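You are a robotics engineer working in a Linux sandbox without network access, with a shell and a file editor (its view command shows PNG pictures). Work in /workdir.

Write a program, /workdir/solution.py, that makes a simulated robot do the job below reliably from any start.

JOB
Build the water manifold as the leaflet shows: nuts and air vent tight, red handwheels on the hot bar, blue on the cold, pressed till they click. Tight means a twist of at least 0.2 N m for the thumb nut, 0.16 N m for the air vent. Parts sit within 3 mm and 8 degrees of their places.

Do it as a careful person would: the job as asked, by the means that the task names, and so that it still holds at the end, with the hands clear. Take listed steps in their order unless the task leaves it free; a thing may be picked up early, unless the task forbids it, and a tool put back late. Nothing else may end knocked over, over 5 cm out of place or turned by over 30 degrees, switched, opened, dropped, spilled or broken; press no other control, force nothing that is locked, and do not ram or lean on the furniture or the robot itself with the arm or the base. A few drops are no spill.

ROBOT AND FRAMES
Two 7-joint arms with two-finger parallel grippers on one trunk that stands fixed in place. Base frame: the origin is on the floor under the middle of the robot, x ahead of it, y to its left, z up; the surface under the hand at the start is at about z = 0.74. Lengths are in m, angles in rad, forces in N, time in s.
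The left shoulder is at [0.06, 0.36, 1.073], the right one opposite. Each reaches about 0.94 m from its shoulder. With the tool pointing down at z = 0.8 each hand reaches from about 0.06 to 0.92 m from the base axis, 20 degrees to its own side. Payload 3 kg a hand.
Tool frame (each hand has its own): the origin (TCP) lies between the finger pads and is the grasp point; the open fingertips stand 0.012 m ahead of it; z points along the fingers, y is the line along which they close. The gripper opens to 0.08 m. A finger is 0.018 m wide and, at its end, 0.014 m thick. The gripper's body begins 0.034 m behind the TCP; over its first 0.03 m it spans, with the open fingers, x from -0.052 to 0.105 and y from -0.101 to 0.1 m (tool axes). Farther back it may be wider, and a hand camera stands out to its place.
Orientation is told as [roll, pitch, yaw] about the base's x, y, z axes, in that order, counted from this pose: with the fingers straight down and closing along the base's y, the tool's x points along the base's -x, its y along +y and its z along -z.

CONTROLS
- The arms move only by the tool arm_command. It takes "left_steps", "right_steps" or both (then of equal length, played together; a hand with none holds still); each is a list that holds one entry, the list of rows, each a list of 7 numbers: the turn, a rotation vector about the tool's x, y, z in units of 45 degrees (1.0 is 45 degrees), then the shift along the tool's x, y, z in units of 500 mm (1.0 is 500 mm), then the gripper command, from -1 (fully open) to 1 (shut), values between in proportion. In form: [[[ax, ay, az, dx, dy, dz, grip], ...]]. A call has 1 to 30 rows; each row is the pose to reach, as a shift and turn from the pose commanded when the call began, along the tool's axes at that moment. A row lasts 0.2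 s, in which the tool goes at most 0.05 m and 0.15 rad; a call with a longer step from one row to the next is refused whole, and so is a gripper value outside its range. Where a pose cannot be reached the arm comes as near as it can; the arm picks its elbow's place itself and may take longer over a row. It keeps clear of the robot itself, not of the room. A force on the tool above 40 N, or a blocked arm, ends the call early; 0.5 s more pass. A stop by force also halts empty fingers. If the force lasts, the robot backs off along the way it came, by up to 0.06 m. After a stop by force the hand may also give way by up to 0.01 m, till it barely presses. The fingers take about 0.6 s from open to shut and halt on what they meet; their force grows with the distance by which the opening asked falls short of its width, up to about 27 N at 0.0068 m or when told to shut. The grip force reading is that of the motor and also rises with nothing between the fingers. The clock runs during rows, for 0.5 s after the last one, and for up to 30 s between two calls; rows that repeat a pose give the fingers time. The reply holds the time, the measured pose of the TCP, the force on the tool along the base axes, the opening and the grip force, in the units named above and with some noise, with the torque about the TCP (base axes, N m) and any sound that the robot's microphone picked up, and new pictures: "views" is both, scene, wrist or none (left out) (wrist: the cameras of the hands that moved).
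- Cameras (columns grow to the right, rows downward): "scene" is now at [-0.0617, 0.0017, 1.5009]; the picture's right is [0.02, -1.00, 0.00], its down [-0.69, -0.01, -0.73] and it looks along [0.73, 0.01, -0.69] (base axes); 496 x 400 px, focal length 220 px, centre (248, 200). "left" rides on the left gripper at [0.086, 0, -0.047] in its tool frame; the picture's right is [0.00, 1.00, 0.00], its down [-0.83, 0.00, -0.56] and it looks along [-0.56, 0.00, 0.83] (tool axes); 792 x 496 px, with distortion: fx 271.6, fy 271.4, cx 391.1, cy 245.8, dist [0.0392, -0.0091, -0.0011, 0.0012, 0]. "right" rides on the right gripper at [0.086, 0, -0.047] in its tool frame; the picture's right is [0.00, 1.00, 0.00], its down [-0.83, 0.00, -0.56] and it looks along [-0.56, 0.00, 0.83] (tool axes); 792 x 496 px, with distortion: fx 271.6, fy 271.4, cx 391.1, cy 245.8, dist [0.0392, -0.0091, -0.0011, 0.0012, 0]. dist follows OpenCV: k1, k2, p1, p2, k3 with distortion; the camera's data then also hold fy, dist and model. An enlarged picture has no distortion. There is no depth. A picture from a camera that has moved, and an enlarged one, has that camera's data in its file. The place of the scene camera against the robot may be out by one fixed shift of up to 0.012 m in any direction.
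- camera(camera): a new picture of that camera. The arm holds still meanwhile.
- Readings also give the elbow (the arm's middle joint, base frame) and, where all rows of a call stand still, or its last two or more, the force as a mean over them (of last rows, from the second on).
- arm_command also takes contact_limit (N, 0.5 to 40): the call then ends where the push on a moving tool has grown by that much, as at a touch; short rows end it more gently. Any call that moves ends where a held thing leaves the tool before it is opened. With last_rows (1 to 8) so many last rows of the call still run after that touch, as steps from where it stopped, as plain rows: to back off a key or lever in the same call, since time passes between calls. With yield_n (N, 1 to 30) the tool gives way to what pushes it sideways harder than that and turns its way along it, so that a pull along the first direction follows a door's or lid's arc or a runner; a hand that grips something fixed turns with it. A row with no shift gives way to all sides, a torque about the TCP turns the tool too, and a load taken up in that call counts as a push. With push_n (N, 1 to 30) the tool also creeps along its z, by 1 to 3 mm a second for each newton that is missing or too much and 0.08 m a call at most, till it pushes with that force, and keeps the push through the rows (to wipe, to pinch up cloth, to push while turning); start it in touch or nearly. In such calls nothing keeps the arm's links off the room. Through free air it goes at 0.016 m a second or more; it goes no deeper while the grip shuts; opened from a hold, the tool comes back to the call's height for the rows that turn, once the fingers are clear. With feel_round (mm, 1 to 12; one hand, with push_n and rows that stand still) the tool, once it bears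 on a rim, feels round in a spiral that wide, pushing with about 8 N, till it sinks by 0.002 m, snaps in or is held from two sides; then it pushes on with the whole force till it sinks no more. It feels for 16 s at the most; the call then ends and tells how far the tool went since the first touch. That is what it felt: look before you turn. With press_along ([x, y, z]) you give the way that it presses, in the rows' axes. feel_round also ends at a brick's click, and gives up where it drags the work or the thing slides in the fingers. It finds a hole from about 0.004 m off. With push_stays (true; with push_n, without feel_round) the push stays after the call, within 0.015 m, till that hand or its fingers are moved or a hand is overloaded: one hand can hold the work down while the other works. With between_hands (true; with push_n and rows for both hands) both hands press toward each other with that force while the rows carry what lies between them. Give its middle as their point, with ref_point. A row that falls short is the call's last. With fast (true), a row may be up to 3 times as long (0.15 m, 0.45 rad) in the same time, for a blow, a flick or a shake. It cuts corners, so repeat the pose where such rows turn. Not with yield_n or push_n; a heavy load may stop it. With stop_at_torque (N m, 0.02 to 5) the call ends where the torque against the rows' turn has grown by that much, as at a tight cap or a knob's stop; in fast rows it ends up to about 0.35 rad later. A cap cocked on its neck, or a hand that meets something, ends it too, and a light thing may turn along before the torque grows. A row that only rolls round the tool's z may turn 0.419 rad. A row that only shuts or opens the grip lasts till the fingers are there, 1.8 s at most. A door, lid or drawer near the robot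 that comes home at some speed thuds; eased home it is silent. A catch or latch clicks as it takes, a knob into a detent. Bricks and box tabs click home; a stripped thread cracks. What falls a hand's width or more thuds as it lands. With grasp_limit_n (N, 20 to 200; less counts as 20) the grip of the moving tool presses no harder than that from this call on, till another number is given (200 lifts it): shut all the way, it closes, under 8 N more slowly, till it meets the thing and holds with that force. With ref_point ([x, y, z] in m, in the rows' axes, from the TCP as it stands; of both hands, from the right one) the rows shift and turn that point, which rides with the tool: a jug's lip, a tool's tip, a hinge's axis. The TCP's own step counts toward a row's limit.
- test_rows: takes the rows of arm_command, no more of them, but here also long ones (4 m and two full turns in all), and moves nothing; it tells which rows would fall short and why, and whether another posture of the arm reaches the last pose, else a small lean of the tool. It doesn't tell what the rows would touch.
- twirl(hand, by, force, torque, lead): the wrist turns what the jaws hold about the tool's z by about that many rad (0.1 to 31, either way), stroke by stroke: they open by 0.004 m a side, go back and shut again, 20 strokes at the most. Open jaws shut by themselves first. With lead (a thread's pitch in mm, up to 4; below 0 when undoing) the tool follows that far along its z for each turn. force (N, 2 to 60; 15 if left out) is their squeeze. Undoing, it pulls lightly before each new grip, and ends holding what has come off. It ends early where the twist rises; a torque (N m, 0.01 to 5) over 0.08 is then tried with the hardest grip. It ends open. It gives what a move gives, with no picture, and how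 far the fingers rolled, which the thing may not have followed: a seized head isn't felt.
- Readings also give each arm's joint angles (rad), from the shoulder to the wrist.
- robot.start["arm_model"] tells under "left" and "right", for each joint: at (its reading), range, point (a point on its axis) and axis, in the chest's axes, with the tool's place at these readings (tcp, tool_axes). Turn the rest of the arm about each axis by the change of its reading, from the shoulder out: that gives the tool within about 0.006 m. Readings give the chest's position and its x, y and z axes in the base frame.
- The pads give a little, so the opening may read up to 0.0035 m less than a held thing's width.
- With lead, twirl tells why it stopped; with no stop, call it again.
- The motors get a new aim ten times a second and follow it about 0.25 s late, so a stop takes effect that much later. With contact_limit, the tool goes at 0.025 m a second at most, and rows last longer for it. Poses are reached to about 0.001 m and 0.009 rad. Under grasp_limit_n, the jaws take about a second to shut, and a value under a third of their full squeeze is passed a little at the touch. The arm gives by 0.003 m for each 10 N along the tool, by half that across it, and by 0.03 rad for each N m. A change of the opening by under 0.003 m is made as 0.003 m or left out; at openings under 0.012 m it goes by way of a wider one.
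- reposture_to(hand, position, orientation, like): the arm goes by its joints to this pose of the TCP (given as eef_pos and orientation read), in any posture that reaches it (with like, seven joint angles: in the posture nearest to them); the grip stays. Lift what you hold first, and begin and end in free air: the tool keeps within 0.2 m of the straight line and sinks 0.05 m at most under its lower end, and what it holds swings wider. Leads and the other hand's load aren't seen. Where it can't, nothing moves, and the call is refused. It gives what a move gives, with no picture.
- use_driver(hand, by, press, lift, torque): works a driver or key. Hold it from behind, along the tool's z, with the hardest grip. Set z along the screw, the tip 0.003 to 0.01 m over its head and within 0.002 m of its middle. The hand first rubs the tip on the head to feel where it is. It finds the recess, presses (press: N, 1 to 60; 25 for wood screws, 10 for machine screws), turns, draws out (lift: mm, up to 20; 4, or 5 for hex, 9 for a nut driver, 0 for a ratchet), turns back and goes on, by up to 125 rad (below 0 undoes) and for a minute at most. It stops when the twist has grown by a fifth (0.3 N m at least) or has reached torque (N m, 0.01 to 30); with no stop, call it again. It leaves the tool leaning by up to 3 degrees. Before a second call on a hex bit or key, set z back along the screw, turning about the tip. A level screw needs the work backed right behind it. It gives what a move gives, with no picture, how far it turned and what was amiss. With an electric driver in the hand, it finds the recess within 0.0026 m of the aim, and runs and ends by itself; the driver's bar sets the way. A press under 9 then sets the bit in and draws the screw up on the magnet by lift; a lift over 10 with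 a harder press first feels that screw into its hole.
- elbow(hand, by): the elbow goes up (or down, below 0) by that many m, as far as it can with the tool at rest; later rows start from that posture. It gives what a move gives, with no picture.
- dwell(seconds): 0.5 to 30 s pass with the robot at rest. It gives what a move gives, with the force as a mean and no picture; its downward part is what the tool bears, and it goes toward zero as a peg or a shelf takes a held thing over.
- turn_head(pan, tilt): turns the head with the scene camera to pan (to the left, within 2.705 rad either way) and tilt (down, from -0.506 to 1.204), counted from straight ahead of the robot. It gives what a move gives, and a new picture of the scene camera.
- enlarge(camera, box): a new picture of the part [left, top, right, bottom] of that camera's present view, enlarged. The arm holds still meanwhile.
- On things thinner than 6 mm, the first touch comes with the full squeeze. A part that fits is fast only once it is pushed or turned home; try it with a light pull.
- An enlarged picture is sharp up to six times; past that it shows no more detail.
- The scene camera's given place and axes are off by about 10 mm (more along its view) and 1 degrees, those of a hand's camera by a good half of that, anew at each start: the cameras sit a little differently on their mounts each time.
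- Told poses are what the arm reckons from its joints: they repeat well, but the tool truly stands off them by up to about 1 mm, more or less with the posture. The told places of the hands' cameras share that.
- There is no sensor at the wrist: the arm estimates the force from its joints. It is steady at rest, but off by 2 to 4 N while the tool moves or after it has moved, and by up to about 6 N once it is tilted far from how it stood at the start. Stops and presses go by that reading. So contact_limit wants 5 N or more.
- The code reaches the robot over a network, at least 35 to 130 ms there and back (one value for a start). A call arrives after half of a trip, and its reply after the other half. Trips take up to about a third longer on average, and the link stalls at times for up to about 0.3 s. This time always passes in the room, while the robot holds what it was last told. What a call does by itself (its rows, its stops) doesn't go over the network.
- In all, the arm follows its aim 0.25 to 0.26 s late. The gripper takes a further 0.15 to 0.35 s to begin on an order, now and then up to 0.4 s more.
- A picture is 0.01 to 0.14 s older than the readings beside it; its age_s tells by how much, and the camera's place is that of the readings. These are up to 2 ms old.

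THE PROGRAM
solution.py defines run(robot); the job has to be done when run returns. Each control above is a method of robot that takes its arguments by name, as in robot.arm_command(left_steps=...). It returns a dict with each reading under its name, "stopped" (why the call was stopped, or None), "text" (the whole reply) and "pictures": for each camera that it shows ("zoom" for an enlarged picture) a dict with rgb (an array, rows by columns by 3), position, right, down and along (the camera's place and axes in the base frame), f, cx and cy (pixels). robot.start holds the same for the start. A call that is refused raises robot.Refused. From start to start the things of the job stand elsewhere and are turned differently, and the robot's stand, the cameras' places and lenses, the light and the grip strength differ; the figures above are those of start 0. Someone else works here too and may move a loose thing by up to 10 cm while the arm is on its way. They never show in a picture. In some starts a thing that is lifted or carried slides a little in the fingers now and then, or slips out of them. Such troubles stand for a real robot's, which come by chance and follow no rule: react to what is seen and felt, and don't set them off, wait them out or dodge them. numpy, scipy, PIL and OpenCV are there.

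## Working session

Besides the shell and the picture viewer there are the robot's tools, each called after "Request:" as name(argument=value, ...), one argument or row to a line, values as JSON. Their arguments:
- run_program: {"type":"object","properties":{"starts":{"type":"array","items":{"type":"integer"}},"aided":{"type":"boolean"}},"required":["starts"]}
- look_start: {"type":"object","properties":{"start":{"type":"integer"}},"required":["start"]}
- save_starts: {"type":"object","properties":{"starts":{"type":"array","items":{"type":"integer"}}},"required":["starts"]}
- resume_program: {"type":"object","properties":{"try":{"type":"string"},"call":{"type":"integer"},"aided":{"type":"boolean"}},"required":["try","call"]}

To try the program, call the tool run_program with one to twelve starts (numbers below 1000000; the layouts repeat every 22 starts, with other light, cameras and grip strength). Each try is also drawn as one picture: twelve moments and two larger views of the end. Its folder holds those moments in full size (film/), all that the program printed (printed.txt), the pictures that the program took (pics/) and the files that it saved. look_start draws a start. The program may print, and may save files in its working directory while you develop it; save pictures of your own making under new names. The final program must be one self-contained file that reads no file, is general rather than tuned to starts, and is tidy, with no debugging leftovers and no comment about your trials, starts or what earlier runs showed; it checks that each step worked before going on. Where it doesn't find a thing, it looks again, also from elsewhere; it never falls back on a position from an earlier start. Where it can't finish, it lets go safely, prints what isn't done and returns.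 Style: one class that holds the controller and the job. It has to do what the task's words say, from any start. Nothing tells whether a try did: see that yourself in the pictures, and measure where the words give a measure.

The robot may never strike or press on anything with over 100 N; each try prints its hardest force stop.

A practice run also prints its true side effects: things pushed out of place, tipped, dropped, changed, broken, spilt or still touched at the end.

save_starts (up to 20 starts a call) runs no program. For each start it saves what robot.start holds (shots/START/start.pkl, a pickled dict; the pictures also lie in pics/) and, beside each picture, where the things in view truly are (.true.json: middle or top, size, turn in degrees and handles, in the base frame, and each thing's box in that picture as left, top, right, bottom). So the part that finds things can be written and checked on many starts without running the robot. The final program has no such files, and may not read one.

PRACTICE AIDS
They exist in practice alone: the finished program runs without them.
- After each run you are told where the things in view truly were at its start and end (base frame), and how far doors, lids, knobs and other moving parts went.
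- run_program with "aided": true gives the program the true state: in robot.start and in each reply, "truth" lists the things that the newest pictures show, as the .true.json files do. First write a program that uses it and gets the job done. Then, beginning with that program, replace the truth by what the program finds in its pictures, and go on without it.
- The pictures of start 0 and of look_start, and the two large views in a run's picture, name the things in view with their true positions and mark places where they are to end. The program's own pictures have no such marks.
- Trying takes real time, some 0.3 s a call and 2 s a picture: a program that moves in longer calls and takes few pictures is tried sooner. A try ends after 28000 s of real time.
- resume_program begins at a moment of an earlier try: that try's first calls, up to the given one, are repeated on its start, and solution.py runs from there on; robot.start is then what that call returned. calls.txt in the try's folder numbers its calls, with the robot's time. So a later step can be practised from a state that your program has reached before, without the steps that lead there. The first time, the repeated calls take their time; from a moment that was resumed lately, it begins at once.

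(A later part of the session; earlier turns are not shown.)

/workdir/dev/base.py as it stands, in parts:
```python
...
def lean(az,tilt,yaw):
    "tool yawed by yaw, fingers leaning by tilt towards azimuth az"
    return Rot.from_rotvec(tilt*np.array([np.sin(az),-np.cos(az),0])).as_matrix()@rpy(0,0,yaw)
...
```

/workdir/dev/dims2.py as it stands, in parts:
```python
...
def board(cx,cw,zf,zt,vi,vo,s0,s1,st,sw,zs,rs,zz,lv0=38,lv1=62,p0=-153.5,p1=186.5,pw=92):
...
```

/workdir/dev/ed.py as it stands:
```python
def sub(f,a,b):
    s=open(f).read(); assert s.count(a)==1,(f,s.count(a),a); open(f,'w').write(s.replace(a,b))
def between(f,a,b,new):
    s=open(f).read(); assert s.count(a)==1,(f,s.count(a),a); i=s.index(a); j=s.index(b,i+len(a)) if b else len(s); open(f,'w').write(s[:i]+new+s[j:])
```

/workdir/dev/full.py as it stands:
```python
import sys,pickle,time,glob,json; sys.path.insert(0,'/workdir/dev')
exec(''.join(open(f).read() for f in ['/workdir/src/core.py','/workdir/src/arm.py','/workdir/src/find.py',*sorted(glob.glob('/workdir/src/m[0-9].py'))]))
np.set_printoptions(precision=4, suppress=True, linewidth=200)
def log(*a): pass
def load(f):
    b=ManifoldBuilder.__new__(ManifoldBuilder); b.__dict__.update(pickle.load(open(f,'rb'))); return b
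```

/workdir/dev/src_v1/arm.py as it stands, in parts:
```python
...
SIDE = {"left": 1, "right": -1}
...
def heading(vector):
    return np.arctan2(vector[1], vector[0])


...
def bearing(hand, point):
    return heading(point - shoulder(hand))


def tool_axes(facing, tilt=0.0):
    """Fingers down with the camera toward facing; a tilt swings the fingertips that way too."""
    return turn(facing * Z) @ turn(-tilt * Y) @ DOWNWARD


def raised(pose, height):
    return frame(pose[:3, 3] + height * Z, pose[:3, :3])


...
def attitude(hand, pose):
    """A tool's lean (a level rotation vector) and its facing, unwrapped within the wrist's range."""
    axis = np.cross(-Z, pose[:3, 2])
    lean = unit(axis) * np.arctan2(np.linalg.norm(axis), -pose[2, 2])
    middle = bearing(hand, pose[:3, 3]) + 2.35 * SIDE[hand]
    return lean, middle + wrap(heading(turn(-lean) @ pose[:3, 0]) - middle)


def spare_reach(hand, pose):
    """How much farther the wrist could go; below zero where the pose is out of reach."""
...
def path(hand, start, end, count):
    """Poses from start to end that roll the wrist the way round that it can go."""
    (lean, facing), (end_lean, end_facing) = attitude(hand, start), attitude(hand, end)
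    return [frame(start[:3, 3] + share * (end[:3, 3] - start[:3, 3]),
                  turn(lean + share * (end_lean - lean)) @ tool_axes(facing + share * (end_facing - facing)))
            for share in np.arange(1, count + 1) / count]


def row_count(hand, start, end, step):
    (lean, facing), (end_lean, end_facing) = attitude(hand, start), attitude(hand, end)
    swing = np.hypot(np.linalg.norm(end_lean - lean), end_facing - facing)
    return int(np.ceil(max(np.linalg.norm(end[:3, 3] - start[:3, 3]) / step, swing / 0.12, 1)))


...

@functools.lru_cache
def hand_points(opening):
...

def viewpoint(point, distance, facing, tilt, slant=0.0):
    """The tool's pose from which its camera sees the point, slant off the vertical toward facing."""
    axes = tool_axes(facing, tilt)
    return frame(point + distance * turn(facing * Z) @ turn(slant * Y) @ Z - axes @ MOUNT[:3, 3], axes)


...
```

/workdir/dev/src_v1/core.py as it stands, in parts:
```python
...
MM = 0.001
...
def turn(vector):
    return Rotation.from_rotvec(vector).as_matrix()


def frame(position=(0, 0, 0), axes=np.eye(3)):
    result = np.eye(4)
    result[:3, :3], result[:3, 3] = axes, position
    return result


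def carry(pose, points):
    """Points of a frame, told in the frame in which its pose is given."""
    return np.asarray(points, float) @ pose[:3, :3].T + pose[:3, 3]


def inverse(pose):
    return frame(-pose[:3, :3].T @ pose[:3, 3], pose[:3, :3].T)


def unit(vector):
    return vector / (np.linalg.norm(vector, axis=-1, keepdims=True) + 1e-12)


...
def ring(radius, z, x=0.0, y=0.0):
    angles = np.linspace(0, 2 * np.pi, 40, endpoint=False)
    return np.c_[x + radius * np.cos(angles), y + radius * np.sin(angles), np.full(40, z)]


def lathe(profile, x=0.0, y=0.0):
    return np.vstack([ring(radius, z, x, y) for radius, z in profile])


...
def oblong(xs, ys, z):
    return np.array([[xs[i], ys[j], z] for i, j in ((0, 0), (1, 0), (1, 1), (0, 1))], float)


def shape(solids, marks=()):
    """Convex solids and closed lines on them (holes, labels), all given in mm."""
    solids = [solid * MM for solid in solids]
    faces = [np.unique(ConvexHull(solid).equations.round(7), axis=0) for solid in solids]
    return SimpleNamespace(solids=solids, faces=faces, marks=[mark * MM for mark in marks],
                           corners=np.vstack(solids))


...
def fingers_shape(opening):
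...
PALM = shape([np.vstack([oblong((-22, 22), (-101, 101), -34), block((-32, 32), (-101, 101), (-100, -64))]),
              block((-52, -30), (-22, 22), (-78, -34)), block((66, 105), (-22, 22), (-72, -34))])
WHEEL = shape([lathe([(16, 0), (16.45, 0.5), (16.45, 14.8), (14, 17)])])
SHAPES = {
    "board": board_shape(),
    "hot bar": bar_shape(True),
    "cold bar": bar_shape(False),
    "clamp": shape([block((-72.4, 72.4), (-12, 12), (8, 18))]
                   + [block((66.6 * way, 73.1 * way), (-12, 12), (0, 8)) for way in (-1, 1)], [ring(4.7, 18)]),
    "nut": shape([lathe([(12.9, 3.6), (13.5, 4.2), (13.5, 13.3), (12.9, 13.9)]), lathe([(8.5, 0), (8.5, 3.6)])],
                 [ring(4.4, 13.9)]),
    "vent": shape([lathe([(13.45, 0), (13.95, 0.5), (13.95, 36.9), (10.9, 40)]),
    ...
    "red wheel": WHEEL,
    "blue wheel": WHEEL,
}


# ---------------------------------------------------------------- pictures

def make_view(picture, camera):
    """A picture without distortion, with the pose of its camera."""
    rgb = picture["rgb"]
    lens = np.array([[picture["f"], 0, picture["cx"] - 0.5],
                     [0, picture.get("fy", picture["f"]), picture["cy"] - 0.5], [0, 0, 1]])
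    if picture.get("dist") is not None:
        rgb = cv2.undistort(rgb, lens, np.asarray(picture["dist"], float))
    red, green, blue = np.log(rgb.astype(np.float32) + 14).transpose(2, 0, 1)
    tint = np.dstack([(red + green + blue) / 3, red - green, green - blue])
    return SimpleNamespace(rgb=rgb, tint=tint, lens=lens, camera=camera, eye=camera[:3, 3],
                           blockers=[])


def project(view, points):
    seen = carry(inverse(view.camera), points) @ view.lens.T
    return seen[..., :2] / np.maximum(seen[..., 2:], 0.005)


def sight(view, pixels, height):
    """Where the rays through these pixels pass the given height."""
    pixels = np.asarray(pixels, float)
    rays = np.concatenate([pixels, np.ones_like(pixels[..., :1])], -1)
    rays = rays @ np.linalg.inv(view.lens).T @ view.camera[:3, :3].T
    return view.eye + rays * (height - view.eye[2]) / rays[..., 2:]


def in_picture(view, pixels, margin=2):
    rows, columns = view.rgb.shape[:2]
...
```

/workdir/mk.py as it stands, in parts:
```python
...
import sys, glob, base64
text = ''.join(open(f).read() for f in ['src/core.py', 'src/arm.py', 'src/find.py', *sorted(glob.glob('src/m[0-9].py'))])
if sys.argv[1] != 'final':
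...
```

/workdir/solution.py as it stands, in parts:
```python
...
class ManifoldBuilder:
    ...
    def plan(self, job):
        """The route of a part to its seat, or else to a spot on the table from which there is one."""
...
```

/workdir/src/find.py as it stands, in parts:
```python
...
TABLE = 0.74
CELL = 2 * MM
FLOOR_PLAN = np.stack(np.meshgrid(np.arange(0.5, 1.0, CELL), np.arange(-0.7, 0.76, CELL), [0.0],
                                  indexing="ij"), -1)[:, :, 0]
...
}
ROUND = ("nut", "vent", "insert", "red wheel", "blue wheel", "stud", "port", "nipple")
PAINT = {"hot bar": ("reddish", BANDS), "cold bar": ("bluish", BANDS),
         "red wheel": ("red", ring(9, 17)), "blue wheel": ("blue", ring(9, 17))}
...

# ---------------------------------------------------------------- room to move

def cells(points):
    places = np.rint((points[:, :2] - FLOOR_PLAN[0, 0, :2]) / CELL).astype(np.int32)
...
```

View /workdir/v/a.png

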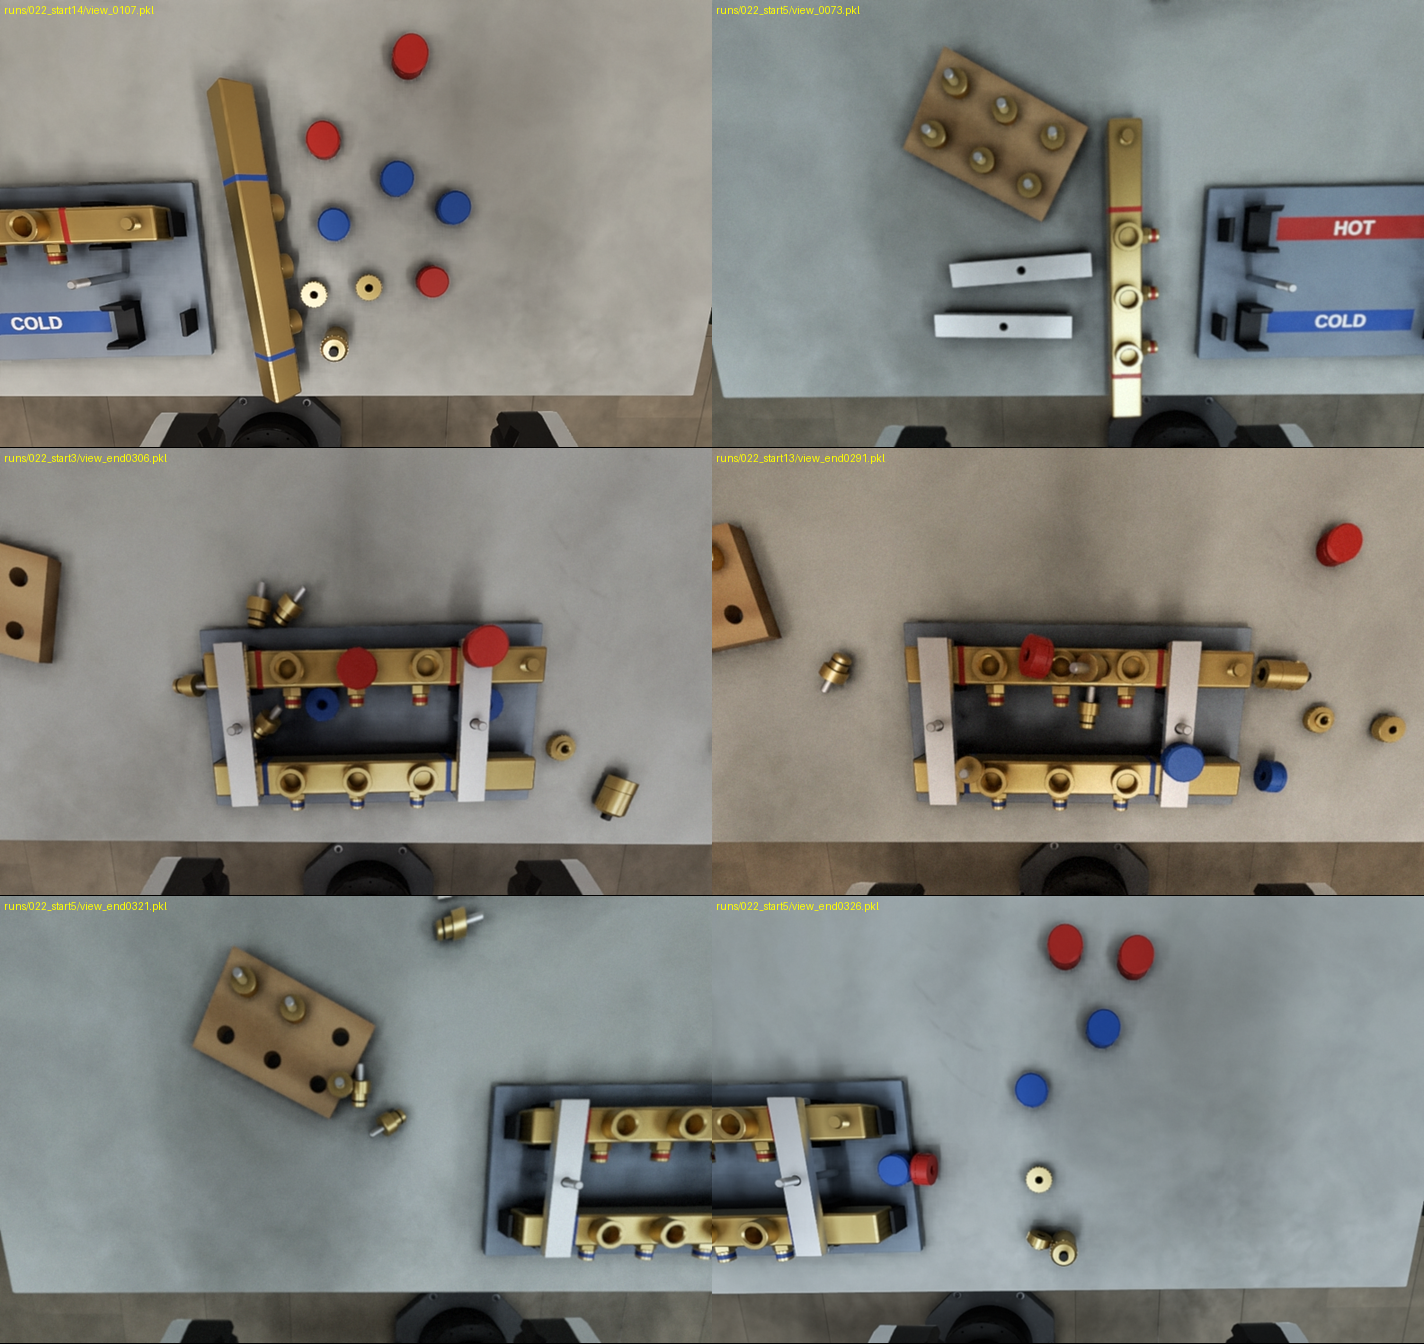

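```bash
cd /workdir; cp -r src dev/src_v2; cp solution.py dev/sol_v2.py
sed -i "s#'src/find.py', \*sorted#'src/find.py', 'src/plan.py', *sorted#" mk.py; sed -i "s#'/workdir/src/find.py',#'/workdir/src/find.py','/workdir/src/plan.py',#" dev/full.py
python3 - <<'E'
exec(open('/workdir/dev/ed.py').read())
# core
sub('src/core.py','''def unit(vector):''','''def spun(pose, vector):
    """A pose turned about its own axes."""
    return pose @ frame(axes=turn(vector))


def unit(vector):''')
sub('src/core.py','WHEEL = shape([lathe([(16, 0), (16.45, 0.5), (16.45, 14.8), (14, 17)])])','WHEEL = shape([lathe([(16, 0), (16.45, 0.5), (16.45, 14.8), (14, 17)])], [ring(4.4, 0)])')
sub('src/core.py','[ring(4.4, 13.9)]),','[ring(4.4, 13.9), ring(4.4, 0)]),')
sub('src/core.py','''    "blue wheel": WHEEL,
}
''','''    "blue wheel": WHEEL,
}
ROUND = ("nut", "vent", "insert", "red wheel", "blue wheel", "stud", "port", "nipple")
UPRIGHT, LYING, INVERTED = (turn(angle * Y) for angle in (0, np.pi / 2, np.pi))


def thing(kind, pose, fallen=False):
    return SimpleNamespace(kind=kind, pose=pose, fallen=fallen)


def footing(kind, pose):
    """The point under the middle of a thing, level with its lowest part."""
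    corners = carry(pose, SHAPES[kind].corners)
    low, high = corners.min(0), corners.max(0)
    return np.r_[(low + high)[:2] / 2, low[2]]


def resting(kind, axes, place):
    """The pose of a thing that rests on this place, turned as given."""
    return frame(place - footing(kind, frame(axes=axes)), axes)


def skin(solids, spacing):
    """Points all over the surfaces of these solids."""
    points = []
    for solid in solids:
        for corners in solid[ConvexHull(solid).simplices]:
            count = int(np.ptp(corners, axis=0).max() / spacing) + 1
            shares = [(i, j, count - i - j) for i in range(count + 1) for j in range(count + 1 - i)]
            points.append(np.array(shares) @ corners / count)
    grain = spacing / 6
    return np.unique((np.vstack(points) / grain).round(), axis=0) * grain
''')
between('src/arm.py','@functools.lru_cache','def viewpoint','')
sub('src/find.py','''ROUND = ("nut", "vent", "insert", "red wheel", "blue wheel", "stud", "port", "nipple")\n''','')
between('src/find.py','\n\n# ---------------------------------------------------------------- room to move',None,'')
E
cat > src/plan.py <<'E'


# ---------------------------------------------------------------- room to move

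def cells(points):
    places = np.rint((points[:, :2] - FLOOR_PLAN[0, 0, :2]) / CELL).astype(np.int32)
    return places.clip(0, np.array(FLOOR_PLAN.shape[:2], np.int32) - 1)


def widened(heights, margin):
    size = 2 * round(margin / CELL) + 1
    return cv2.dilate(heights, cv2.getStructuringElement(cv2.MORPH_ELLIPSE, (size, size)))


def relief(things):
    """The height of the highest thing over each cell of the table, with the leaflet at its back."""
    heights = np.full(FLOOR_PLAN.shape[:2], TABLE, np.float32)
    solids = [carry(each.pose, solid) for each in things for solid in SHAPES[each.kind].solids]
    for solid in sorted(solids, key=lambda solid: solid[:, 2].max()):
        cv2.fillConvexPoly(heights, cv2.convexHull(cells(solid)[:, ::-1].copy()), float(solid[:, 2].max()))
    heights[-1, np.abs(FLOOR_PLAN[-1, :, 1] - 0.05) < 0.2] = TABLE + 0.2
    return widened(heights, CELL)


def headroom(heights, points):
    return np.min(points[:, 2] - heights[tuple(cells(points).T)])


@functools.lru_cache
def hand_points(opening):
    return skin(PALM.solids + fingers_shape(opening).solids, 6 * MM)


@functools.lru_cache
def part_points(kind):
    return skin(SHAPES[kind].solids, 12 * MM)


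def free_spots(kind, axes, heights, near):
    """Poses on the table with room for a part that is turned in one of these ways, nearest first."""
    crowded = widened(heights, 0.015 if kind in ROUND else 0.006)
    front = 0.6 if kind in ROUND else 0.56
    places = FLOOR_PLAN[50:180:8, 130:630:8].reshape(-1, 3) + TABLE * Z
    poses = [resting(kind, way, np.zeros(3)) for way in axes]
    for place in places[np.linalg.norm(places - near, axis=1).argsort()]:
        for pose in poses:
            area = carry(pose, part_points(kind)) + place
            if crowded[tuple(cells(area).T)].max() < TABLE + MM and front < area[:, 0].min() < area[:, 0].max() < 0.97:
                yield frame(place) @ pose


# ---------------------------------------------------------------- grips

def grips(height, width, opening, pitches=(0,), x=0, turns=(0 * Z,), short=8, back=0):
    """Ways to hold a part (mm): the tool's pose on it, pitched about the line along which the fingers close."""
    return [SimpleNamespace(width=width * MM, opening=opening * MM,
                            pose=frame(np.array([x, 0, height]) * MM, turn(way))
                            @ frame(np.array([-short * np.sin(pitch), 0, back + 3 * abs(np.sin(pitch)) * np.cos(pitch)])
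                                    * MM, tool_axes(0, pitch)))
            for pitch in pitches for way in turns]


def spare_grips(height, width, middle, length):
    """Grips for a round part that stands far out, lies on its side or is upside down."""
    opening, across = width + 13, [way * np.pi / 2 + tilt for tilt in (0, 0.4, 0.7) for way in (-1, 1)]
    return (grips(height, width, opening, (*TILTS, -0.3)) + grips(height, width, opening, (0.78,), short=13)
            + grips(middle, width, opening, across) + grips(length - 15, width, opening, np.pi + np.array([0, 0.4, 0.78]))
            + grips(length / 2, length, length + 13, turns=(np.pi / 2 * X, -np.pi / 2 * X), back=5))


TILTS = (0, 0.15, 0.3, 0.45, 0.6, 0.72)
BOTH_WAYS = (0 * Z, np.pi * Z)
BAR = (grips(22, 32, 54, x=20.5, turns=BOTH_WAYS) + grips(22, 32, 43, TILTS[:2], x=20.5, turns=BOTH_WAYS),
       grips(36.5, 32, 46, TILTS[:3], x=17, turns=BOTH_WAYS))
HANDWHEEL = (grips(15, 33, 47, TILTS[:4]) + grips(15, 33, 40, TILTS[:4]),
             spare_grips(15, 33, 8.5, 17) + grips(12, 33, 46, (-0.79,)))
# For each kind of part, the grips in which it can be fitted, and further ones that only serve to move it.
GRIPS = {
    "hot bar": BAR, "cold bar": BAR, "red wheel": HANDWHEEL, "blue wheel": HANDWHEEL,
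    "clamp": (grips(15.5, 24, 42, TILTS[:3]) + grips(15.5, 24, 32),
              grips(23, 24, 34, TILTS) + grips(17, 24, 34, TILTS, x=30, turns=BOTH_WAYS)),
    "nut": (grips(14.5, 27, 42) + grips(14.5, 27, 34), spare_grips(14.5, 27, 8.5, 14) + grips(12, 27, 40, (-0.79,))),
    "vent": (grips(32, 28, 44) + grips(32, 28, 36), spare_grips(35, 28, 20, 48) + grips(35, 28, 41, (-0.79,))),
    "insert": (grips(27.5, 22.6, 35, TILTS[:4]), spare_grips(27.5, 22.6, 19.5, 42) + grips(38.5, 8, 26, (-0.79,))),
}


def grasp(hand, kind, pose, grip, heights, lean=0.0):
    """The best tool pose that holds a part in this grip, in reach and clear of other things, or None.

    The part may be spun in any way that leaves it the same, and it is leant over by the given angle."""
    spins = 24 if kind in ROUND else 2 if kind == "clamp" else 1
    best = None
    for spin in np.arange(spins) * 2 * np.pi / spins:
        part = spun(spun(pose, spin * Z), -lean * Y)
        tool = part @ grip.pose
        if tool[2, 2] > -0.69 or abs(tool[2, 1]) > 0.3:
            continue
        tool = raised(tool, (footing(kind, pose) - footing(kind, part))[2])
        points = carry(tool, hand_points(grip.opening))
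        if spare_reach(hand, tool) > 0 and headroom(heights, points) > 1.5 * MM:
            tight = min(headroom(heights, points + 4 * MM * way) for way in (X, -X, Y, -Y)) < MM
            roll = SIDE[hand] * (attitude(hand, tool)[1] - bearing(hand, tool[:3, 3]))
            cost = abs(roll - 0.3) + 10 * tight + 20 * abs(tool[2, 1]) + 3 * (1 + tool[2, 2]) + 30 * lean
            if best is None or cost < best.cost:
                best = SimpleNamespace(tool=tool, cost=cost)
    return best


def landing(hand, kind, spot, grip, heights):
    """A grasp that sets a part down; one that is being turned over may be let go with a slight lean."""
    leans = (0, 0.08, 0.16) if kind == "insert" else (0, 0.1, 0.2, 0.3, 0.4) if kind in ROUND else (0,)
    return next(filter(None, (grasp(hand, kind, spot, grip, heights, lean) for lean in leans)), None)


def takes(part, ways, heights):
    """All hands and grips with which a part can be taken up, the best first."""
    hands = sorted(SIDE, key=lambda hand: -SIDE[hand] * part.pose[1, 3])
    for grip, hand in itertools.product(ways, hands):
        start = grasp(hand, part.kind, part.pose, grip, heights)
        if start:
            yield SimpleNamespace(part=part, hand=hand, grip=grip, start=start.tool, cost=start.cost)


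def route(starts, goal, heights, finish=landing):
    """The first of these takes that also suits the goal, with the tool's pose there, or None."""
    for take in starts:
        end = finish(take.hand, take.part.kind, goal, take.grip, heights)
        if end:
            return SimpleNamespace(**dict(vars(take), cost=take.cost + end.cost), end=end.tool, goal=goal)
    return None


def stances(kind, pose):
    """The sets of ways in which a part can be put on the table, the better set first."""
    if kind in ROUND:
        return [[UPRIGHT], [turn(angle * Z) @ LYING for angle in (np.pi, 2.2, -2.2)]]
    return [[turn(angle * Z) for angle in (heading(pose[:3, 0]), 0, np.pi / 2)]]


def detour(part, seat, now, later, stops):
    """The first leg of a part's way to its seat, with so many stops on the table, or None.

    now and later are the heights of the other things for this leg's start and for all that follows."""
    fitting, spare = GRIPS[part.kind]
    if not stops:
        return route(takes(part, fitting, later), seat, later, grasp)
    starts = list(takes(part, fitting + spare, now))
    near = (part.pose + seat * (part.kind in ROUND))[:3, 3] / (1 + (part.kind in ROUND))
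    near = near if part.kind in ROUND else footing(part.kind, part.pose)
    for axes in stances(part.kind, part.pose)[-stops:][:1] if starts else ():
        legs = (route(starts, spot, later) for spot in itertools.islice(free_spots(part.kind, axes, later, near), 120))
        legs = (leg for leg in legs if leg and detour(thing(part.kind, leg.goal), seat, later, later, stops - 1))
        return min(itertools.islice(legs, 5), key=lambda leg: leg.cost, default=None)
    return None


def carry_path(hand, start, end, load, heights, board):
    """Poses that take a load (points in the tool frame) low over the table, and round the manifold where possible."""
    heights, points = widened(heights, 0.01), np.vstack([hand_points(0.035), load])
    corners = carry(board, oblong((-190, 220), (-120, 120), 0) * MM)
    gates = [end[:3, 3] + 0.055 * turn(angle * Z) @ board[:3, 0] for angle in np.arange(8) * np.pi / 4]
    options = []
    for stops in itertools.product([None, *corners], [None, *gates]):
        poses = [start]
        for place in [stop for stop in stops if stop is not None] + [end[:3, 3]]:
            station = frame((*place[:2], start[2, 3]), end[:3, :3])
            poses += path(hand, poses[-1], station, row_count(hand, poses[-1], station, 0.02))
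        bottoms = np.array([carry(pose, load)[:, 2].min() for pose in poses]) - TABLE
        lifts = np.maximum([0.012 - headroom(heights, carry(pose, points)) for pose in poses], 0.025 - bottoms)
        lifts[[0, -1]] = np.maximum(lifts[[0, -1]], [0, end[2, 3] - start[2, 3]])
        lifts = np.minimum(np.maximum.accumulate(lifts), np.maximum.accumulate(lifts[::-1])[::-1])
        apart = np.abs(np.subtract.outer(*[np.arange(len(lifts))] * 2))
        lifts = (lifts - 0.03 * np.maximum(apart - 1, 0)).max(1)
        poses = [raised(pose, lift) for pose, lift in zip(poses, lifts)]
        places = np.array([pose[:3, 3] for pose in (start, *poses)])
        outside = np.abs(carry(inverse(board), places[1:])[:, :2] - (0.016, 0)) - (0.15, 0.05)
        harm = 1 + 9 * np.exp(-np.linalg.norm(outside.clip(0), axis=1) / 0.035) + 6 * (places[1:, 0] < 0.6)
        cost = harm * (0.05 + bottoms + lifts) @ np.linalg.norm(np.diff(places, axis=0), axis=1)
        options.append((cost + 100 * sum(max(0.002 - spare_reach(hand, pose), 0) for pose in poses[2:-2]), poses))
    return min(options, key=lambda option: option[0])[1]
E
```

```text
(no output)
```

```bash
cd /workdir; ls; ls src dev dev/src_v2; wc -l src/*.py; cat mk.py
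```

```text
dev
ls_starts.py
mk.py
pics
runs
shots
solution.py
src
start0
v
dev:
base.py
cal.pkl
cal.py
d_all.py
d_bars.py
d_drop.py
d_ins.py
d_nut.py
d_survey.py
d_tq.py
dims.py
dims2.py
ed.py
fing.py
full.py
js.py
lg.sh
lib.py
ortho.py
sheet.py
sol_v2.py
src_v1
src_v2
t_cal.py
t_find.py
t_fit.py
t_label.py
t_plan.py
t_show.py
t_x.py
top.py

dev/src_v2:
arm.py
core.py
debug.py
find.py
m1.py
m2.py
m3.py
m4.py

src:
arm.py
core.py
debug.py
find.py
m1.py
m2.py
m3.py
m4.py
plan.py
   91 src/arm.py
  324 src/core.py
   48 src/debug.py
  211 src/find.py
  183 src/m1.py
  106 src/m2.py
  130 src/m3.py
  135 src/m4.py
  181 src/plan.py
 1409 total
"""python3 mk.py final | python3 mk.py dev DRIVER.py [STATE.pkl]"""
import sys, glob, base64
text = ''.join(open(f).read() for f in ['src/core.py', 'src/arm.py', 'src/find.py', 'src/plan.py', *sorted(glob.glob('src/m[0-9].py'))])
if sys.argv[1] != 'final':
    state = base64.b64encode(open(sys.argv[3], 'rb').read()) if len(sys.argv) > 3 else None
    text += f'\nSTATE = {state!r}\n' + open('src/debug.py').read() + open(sys.argv[2]).read()
compile(text, 'solution.py', 'exec')
open('solution.py', 'w').write(text)
```

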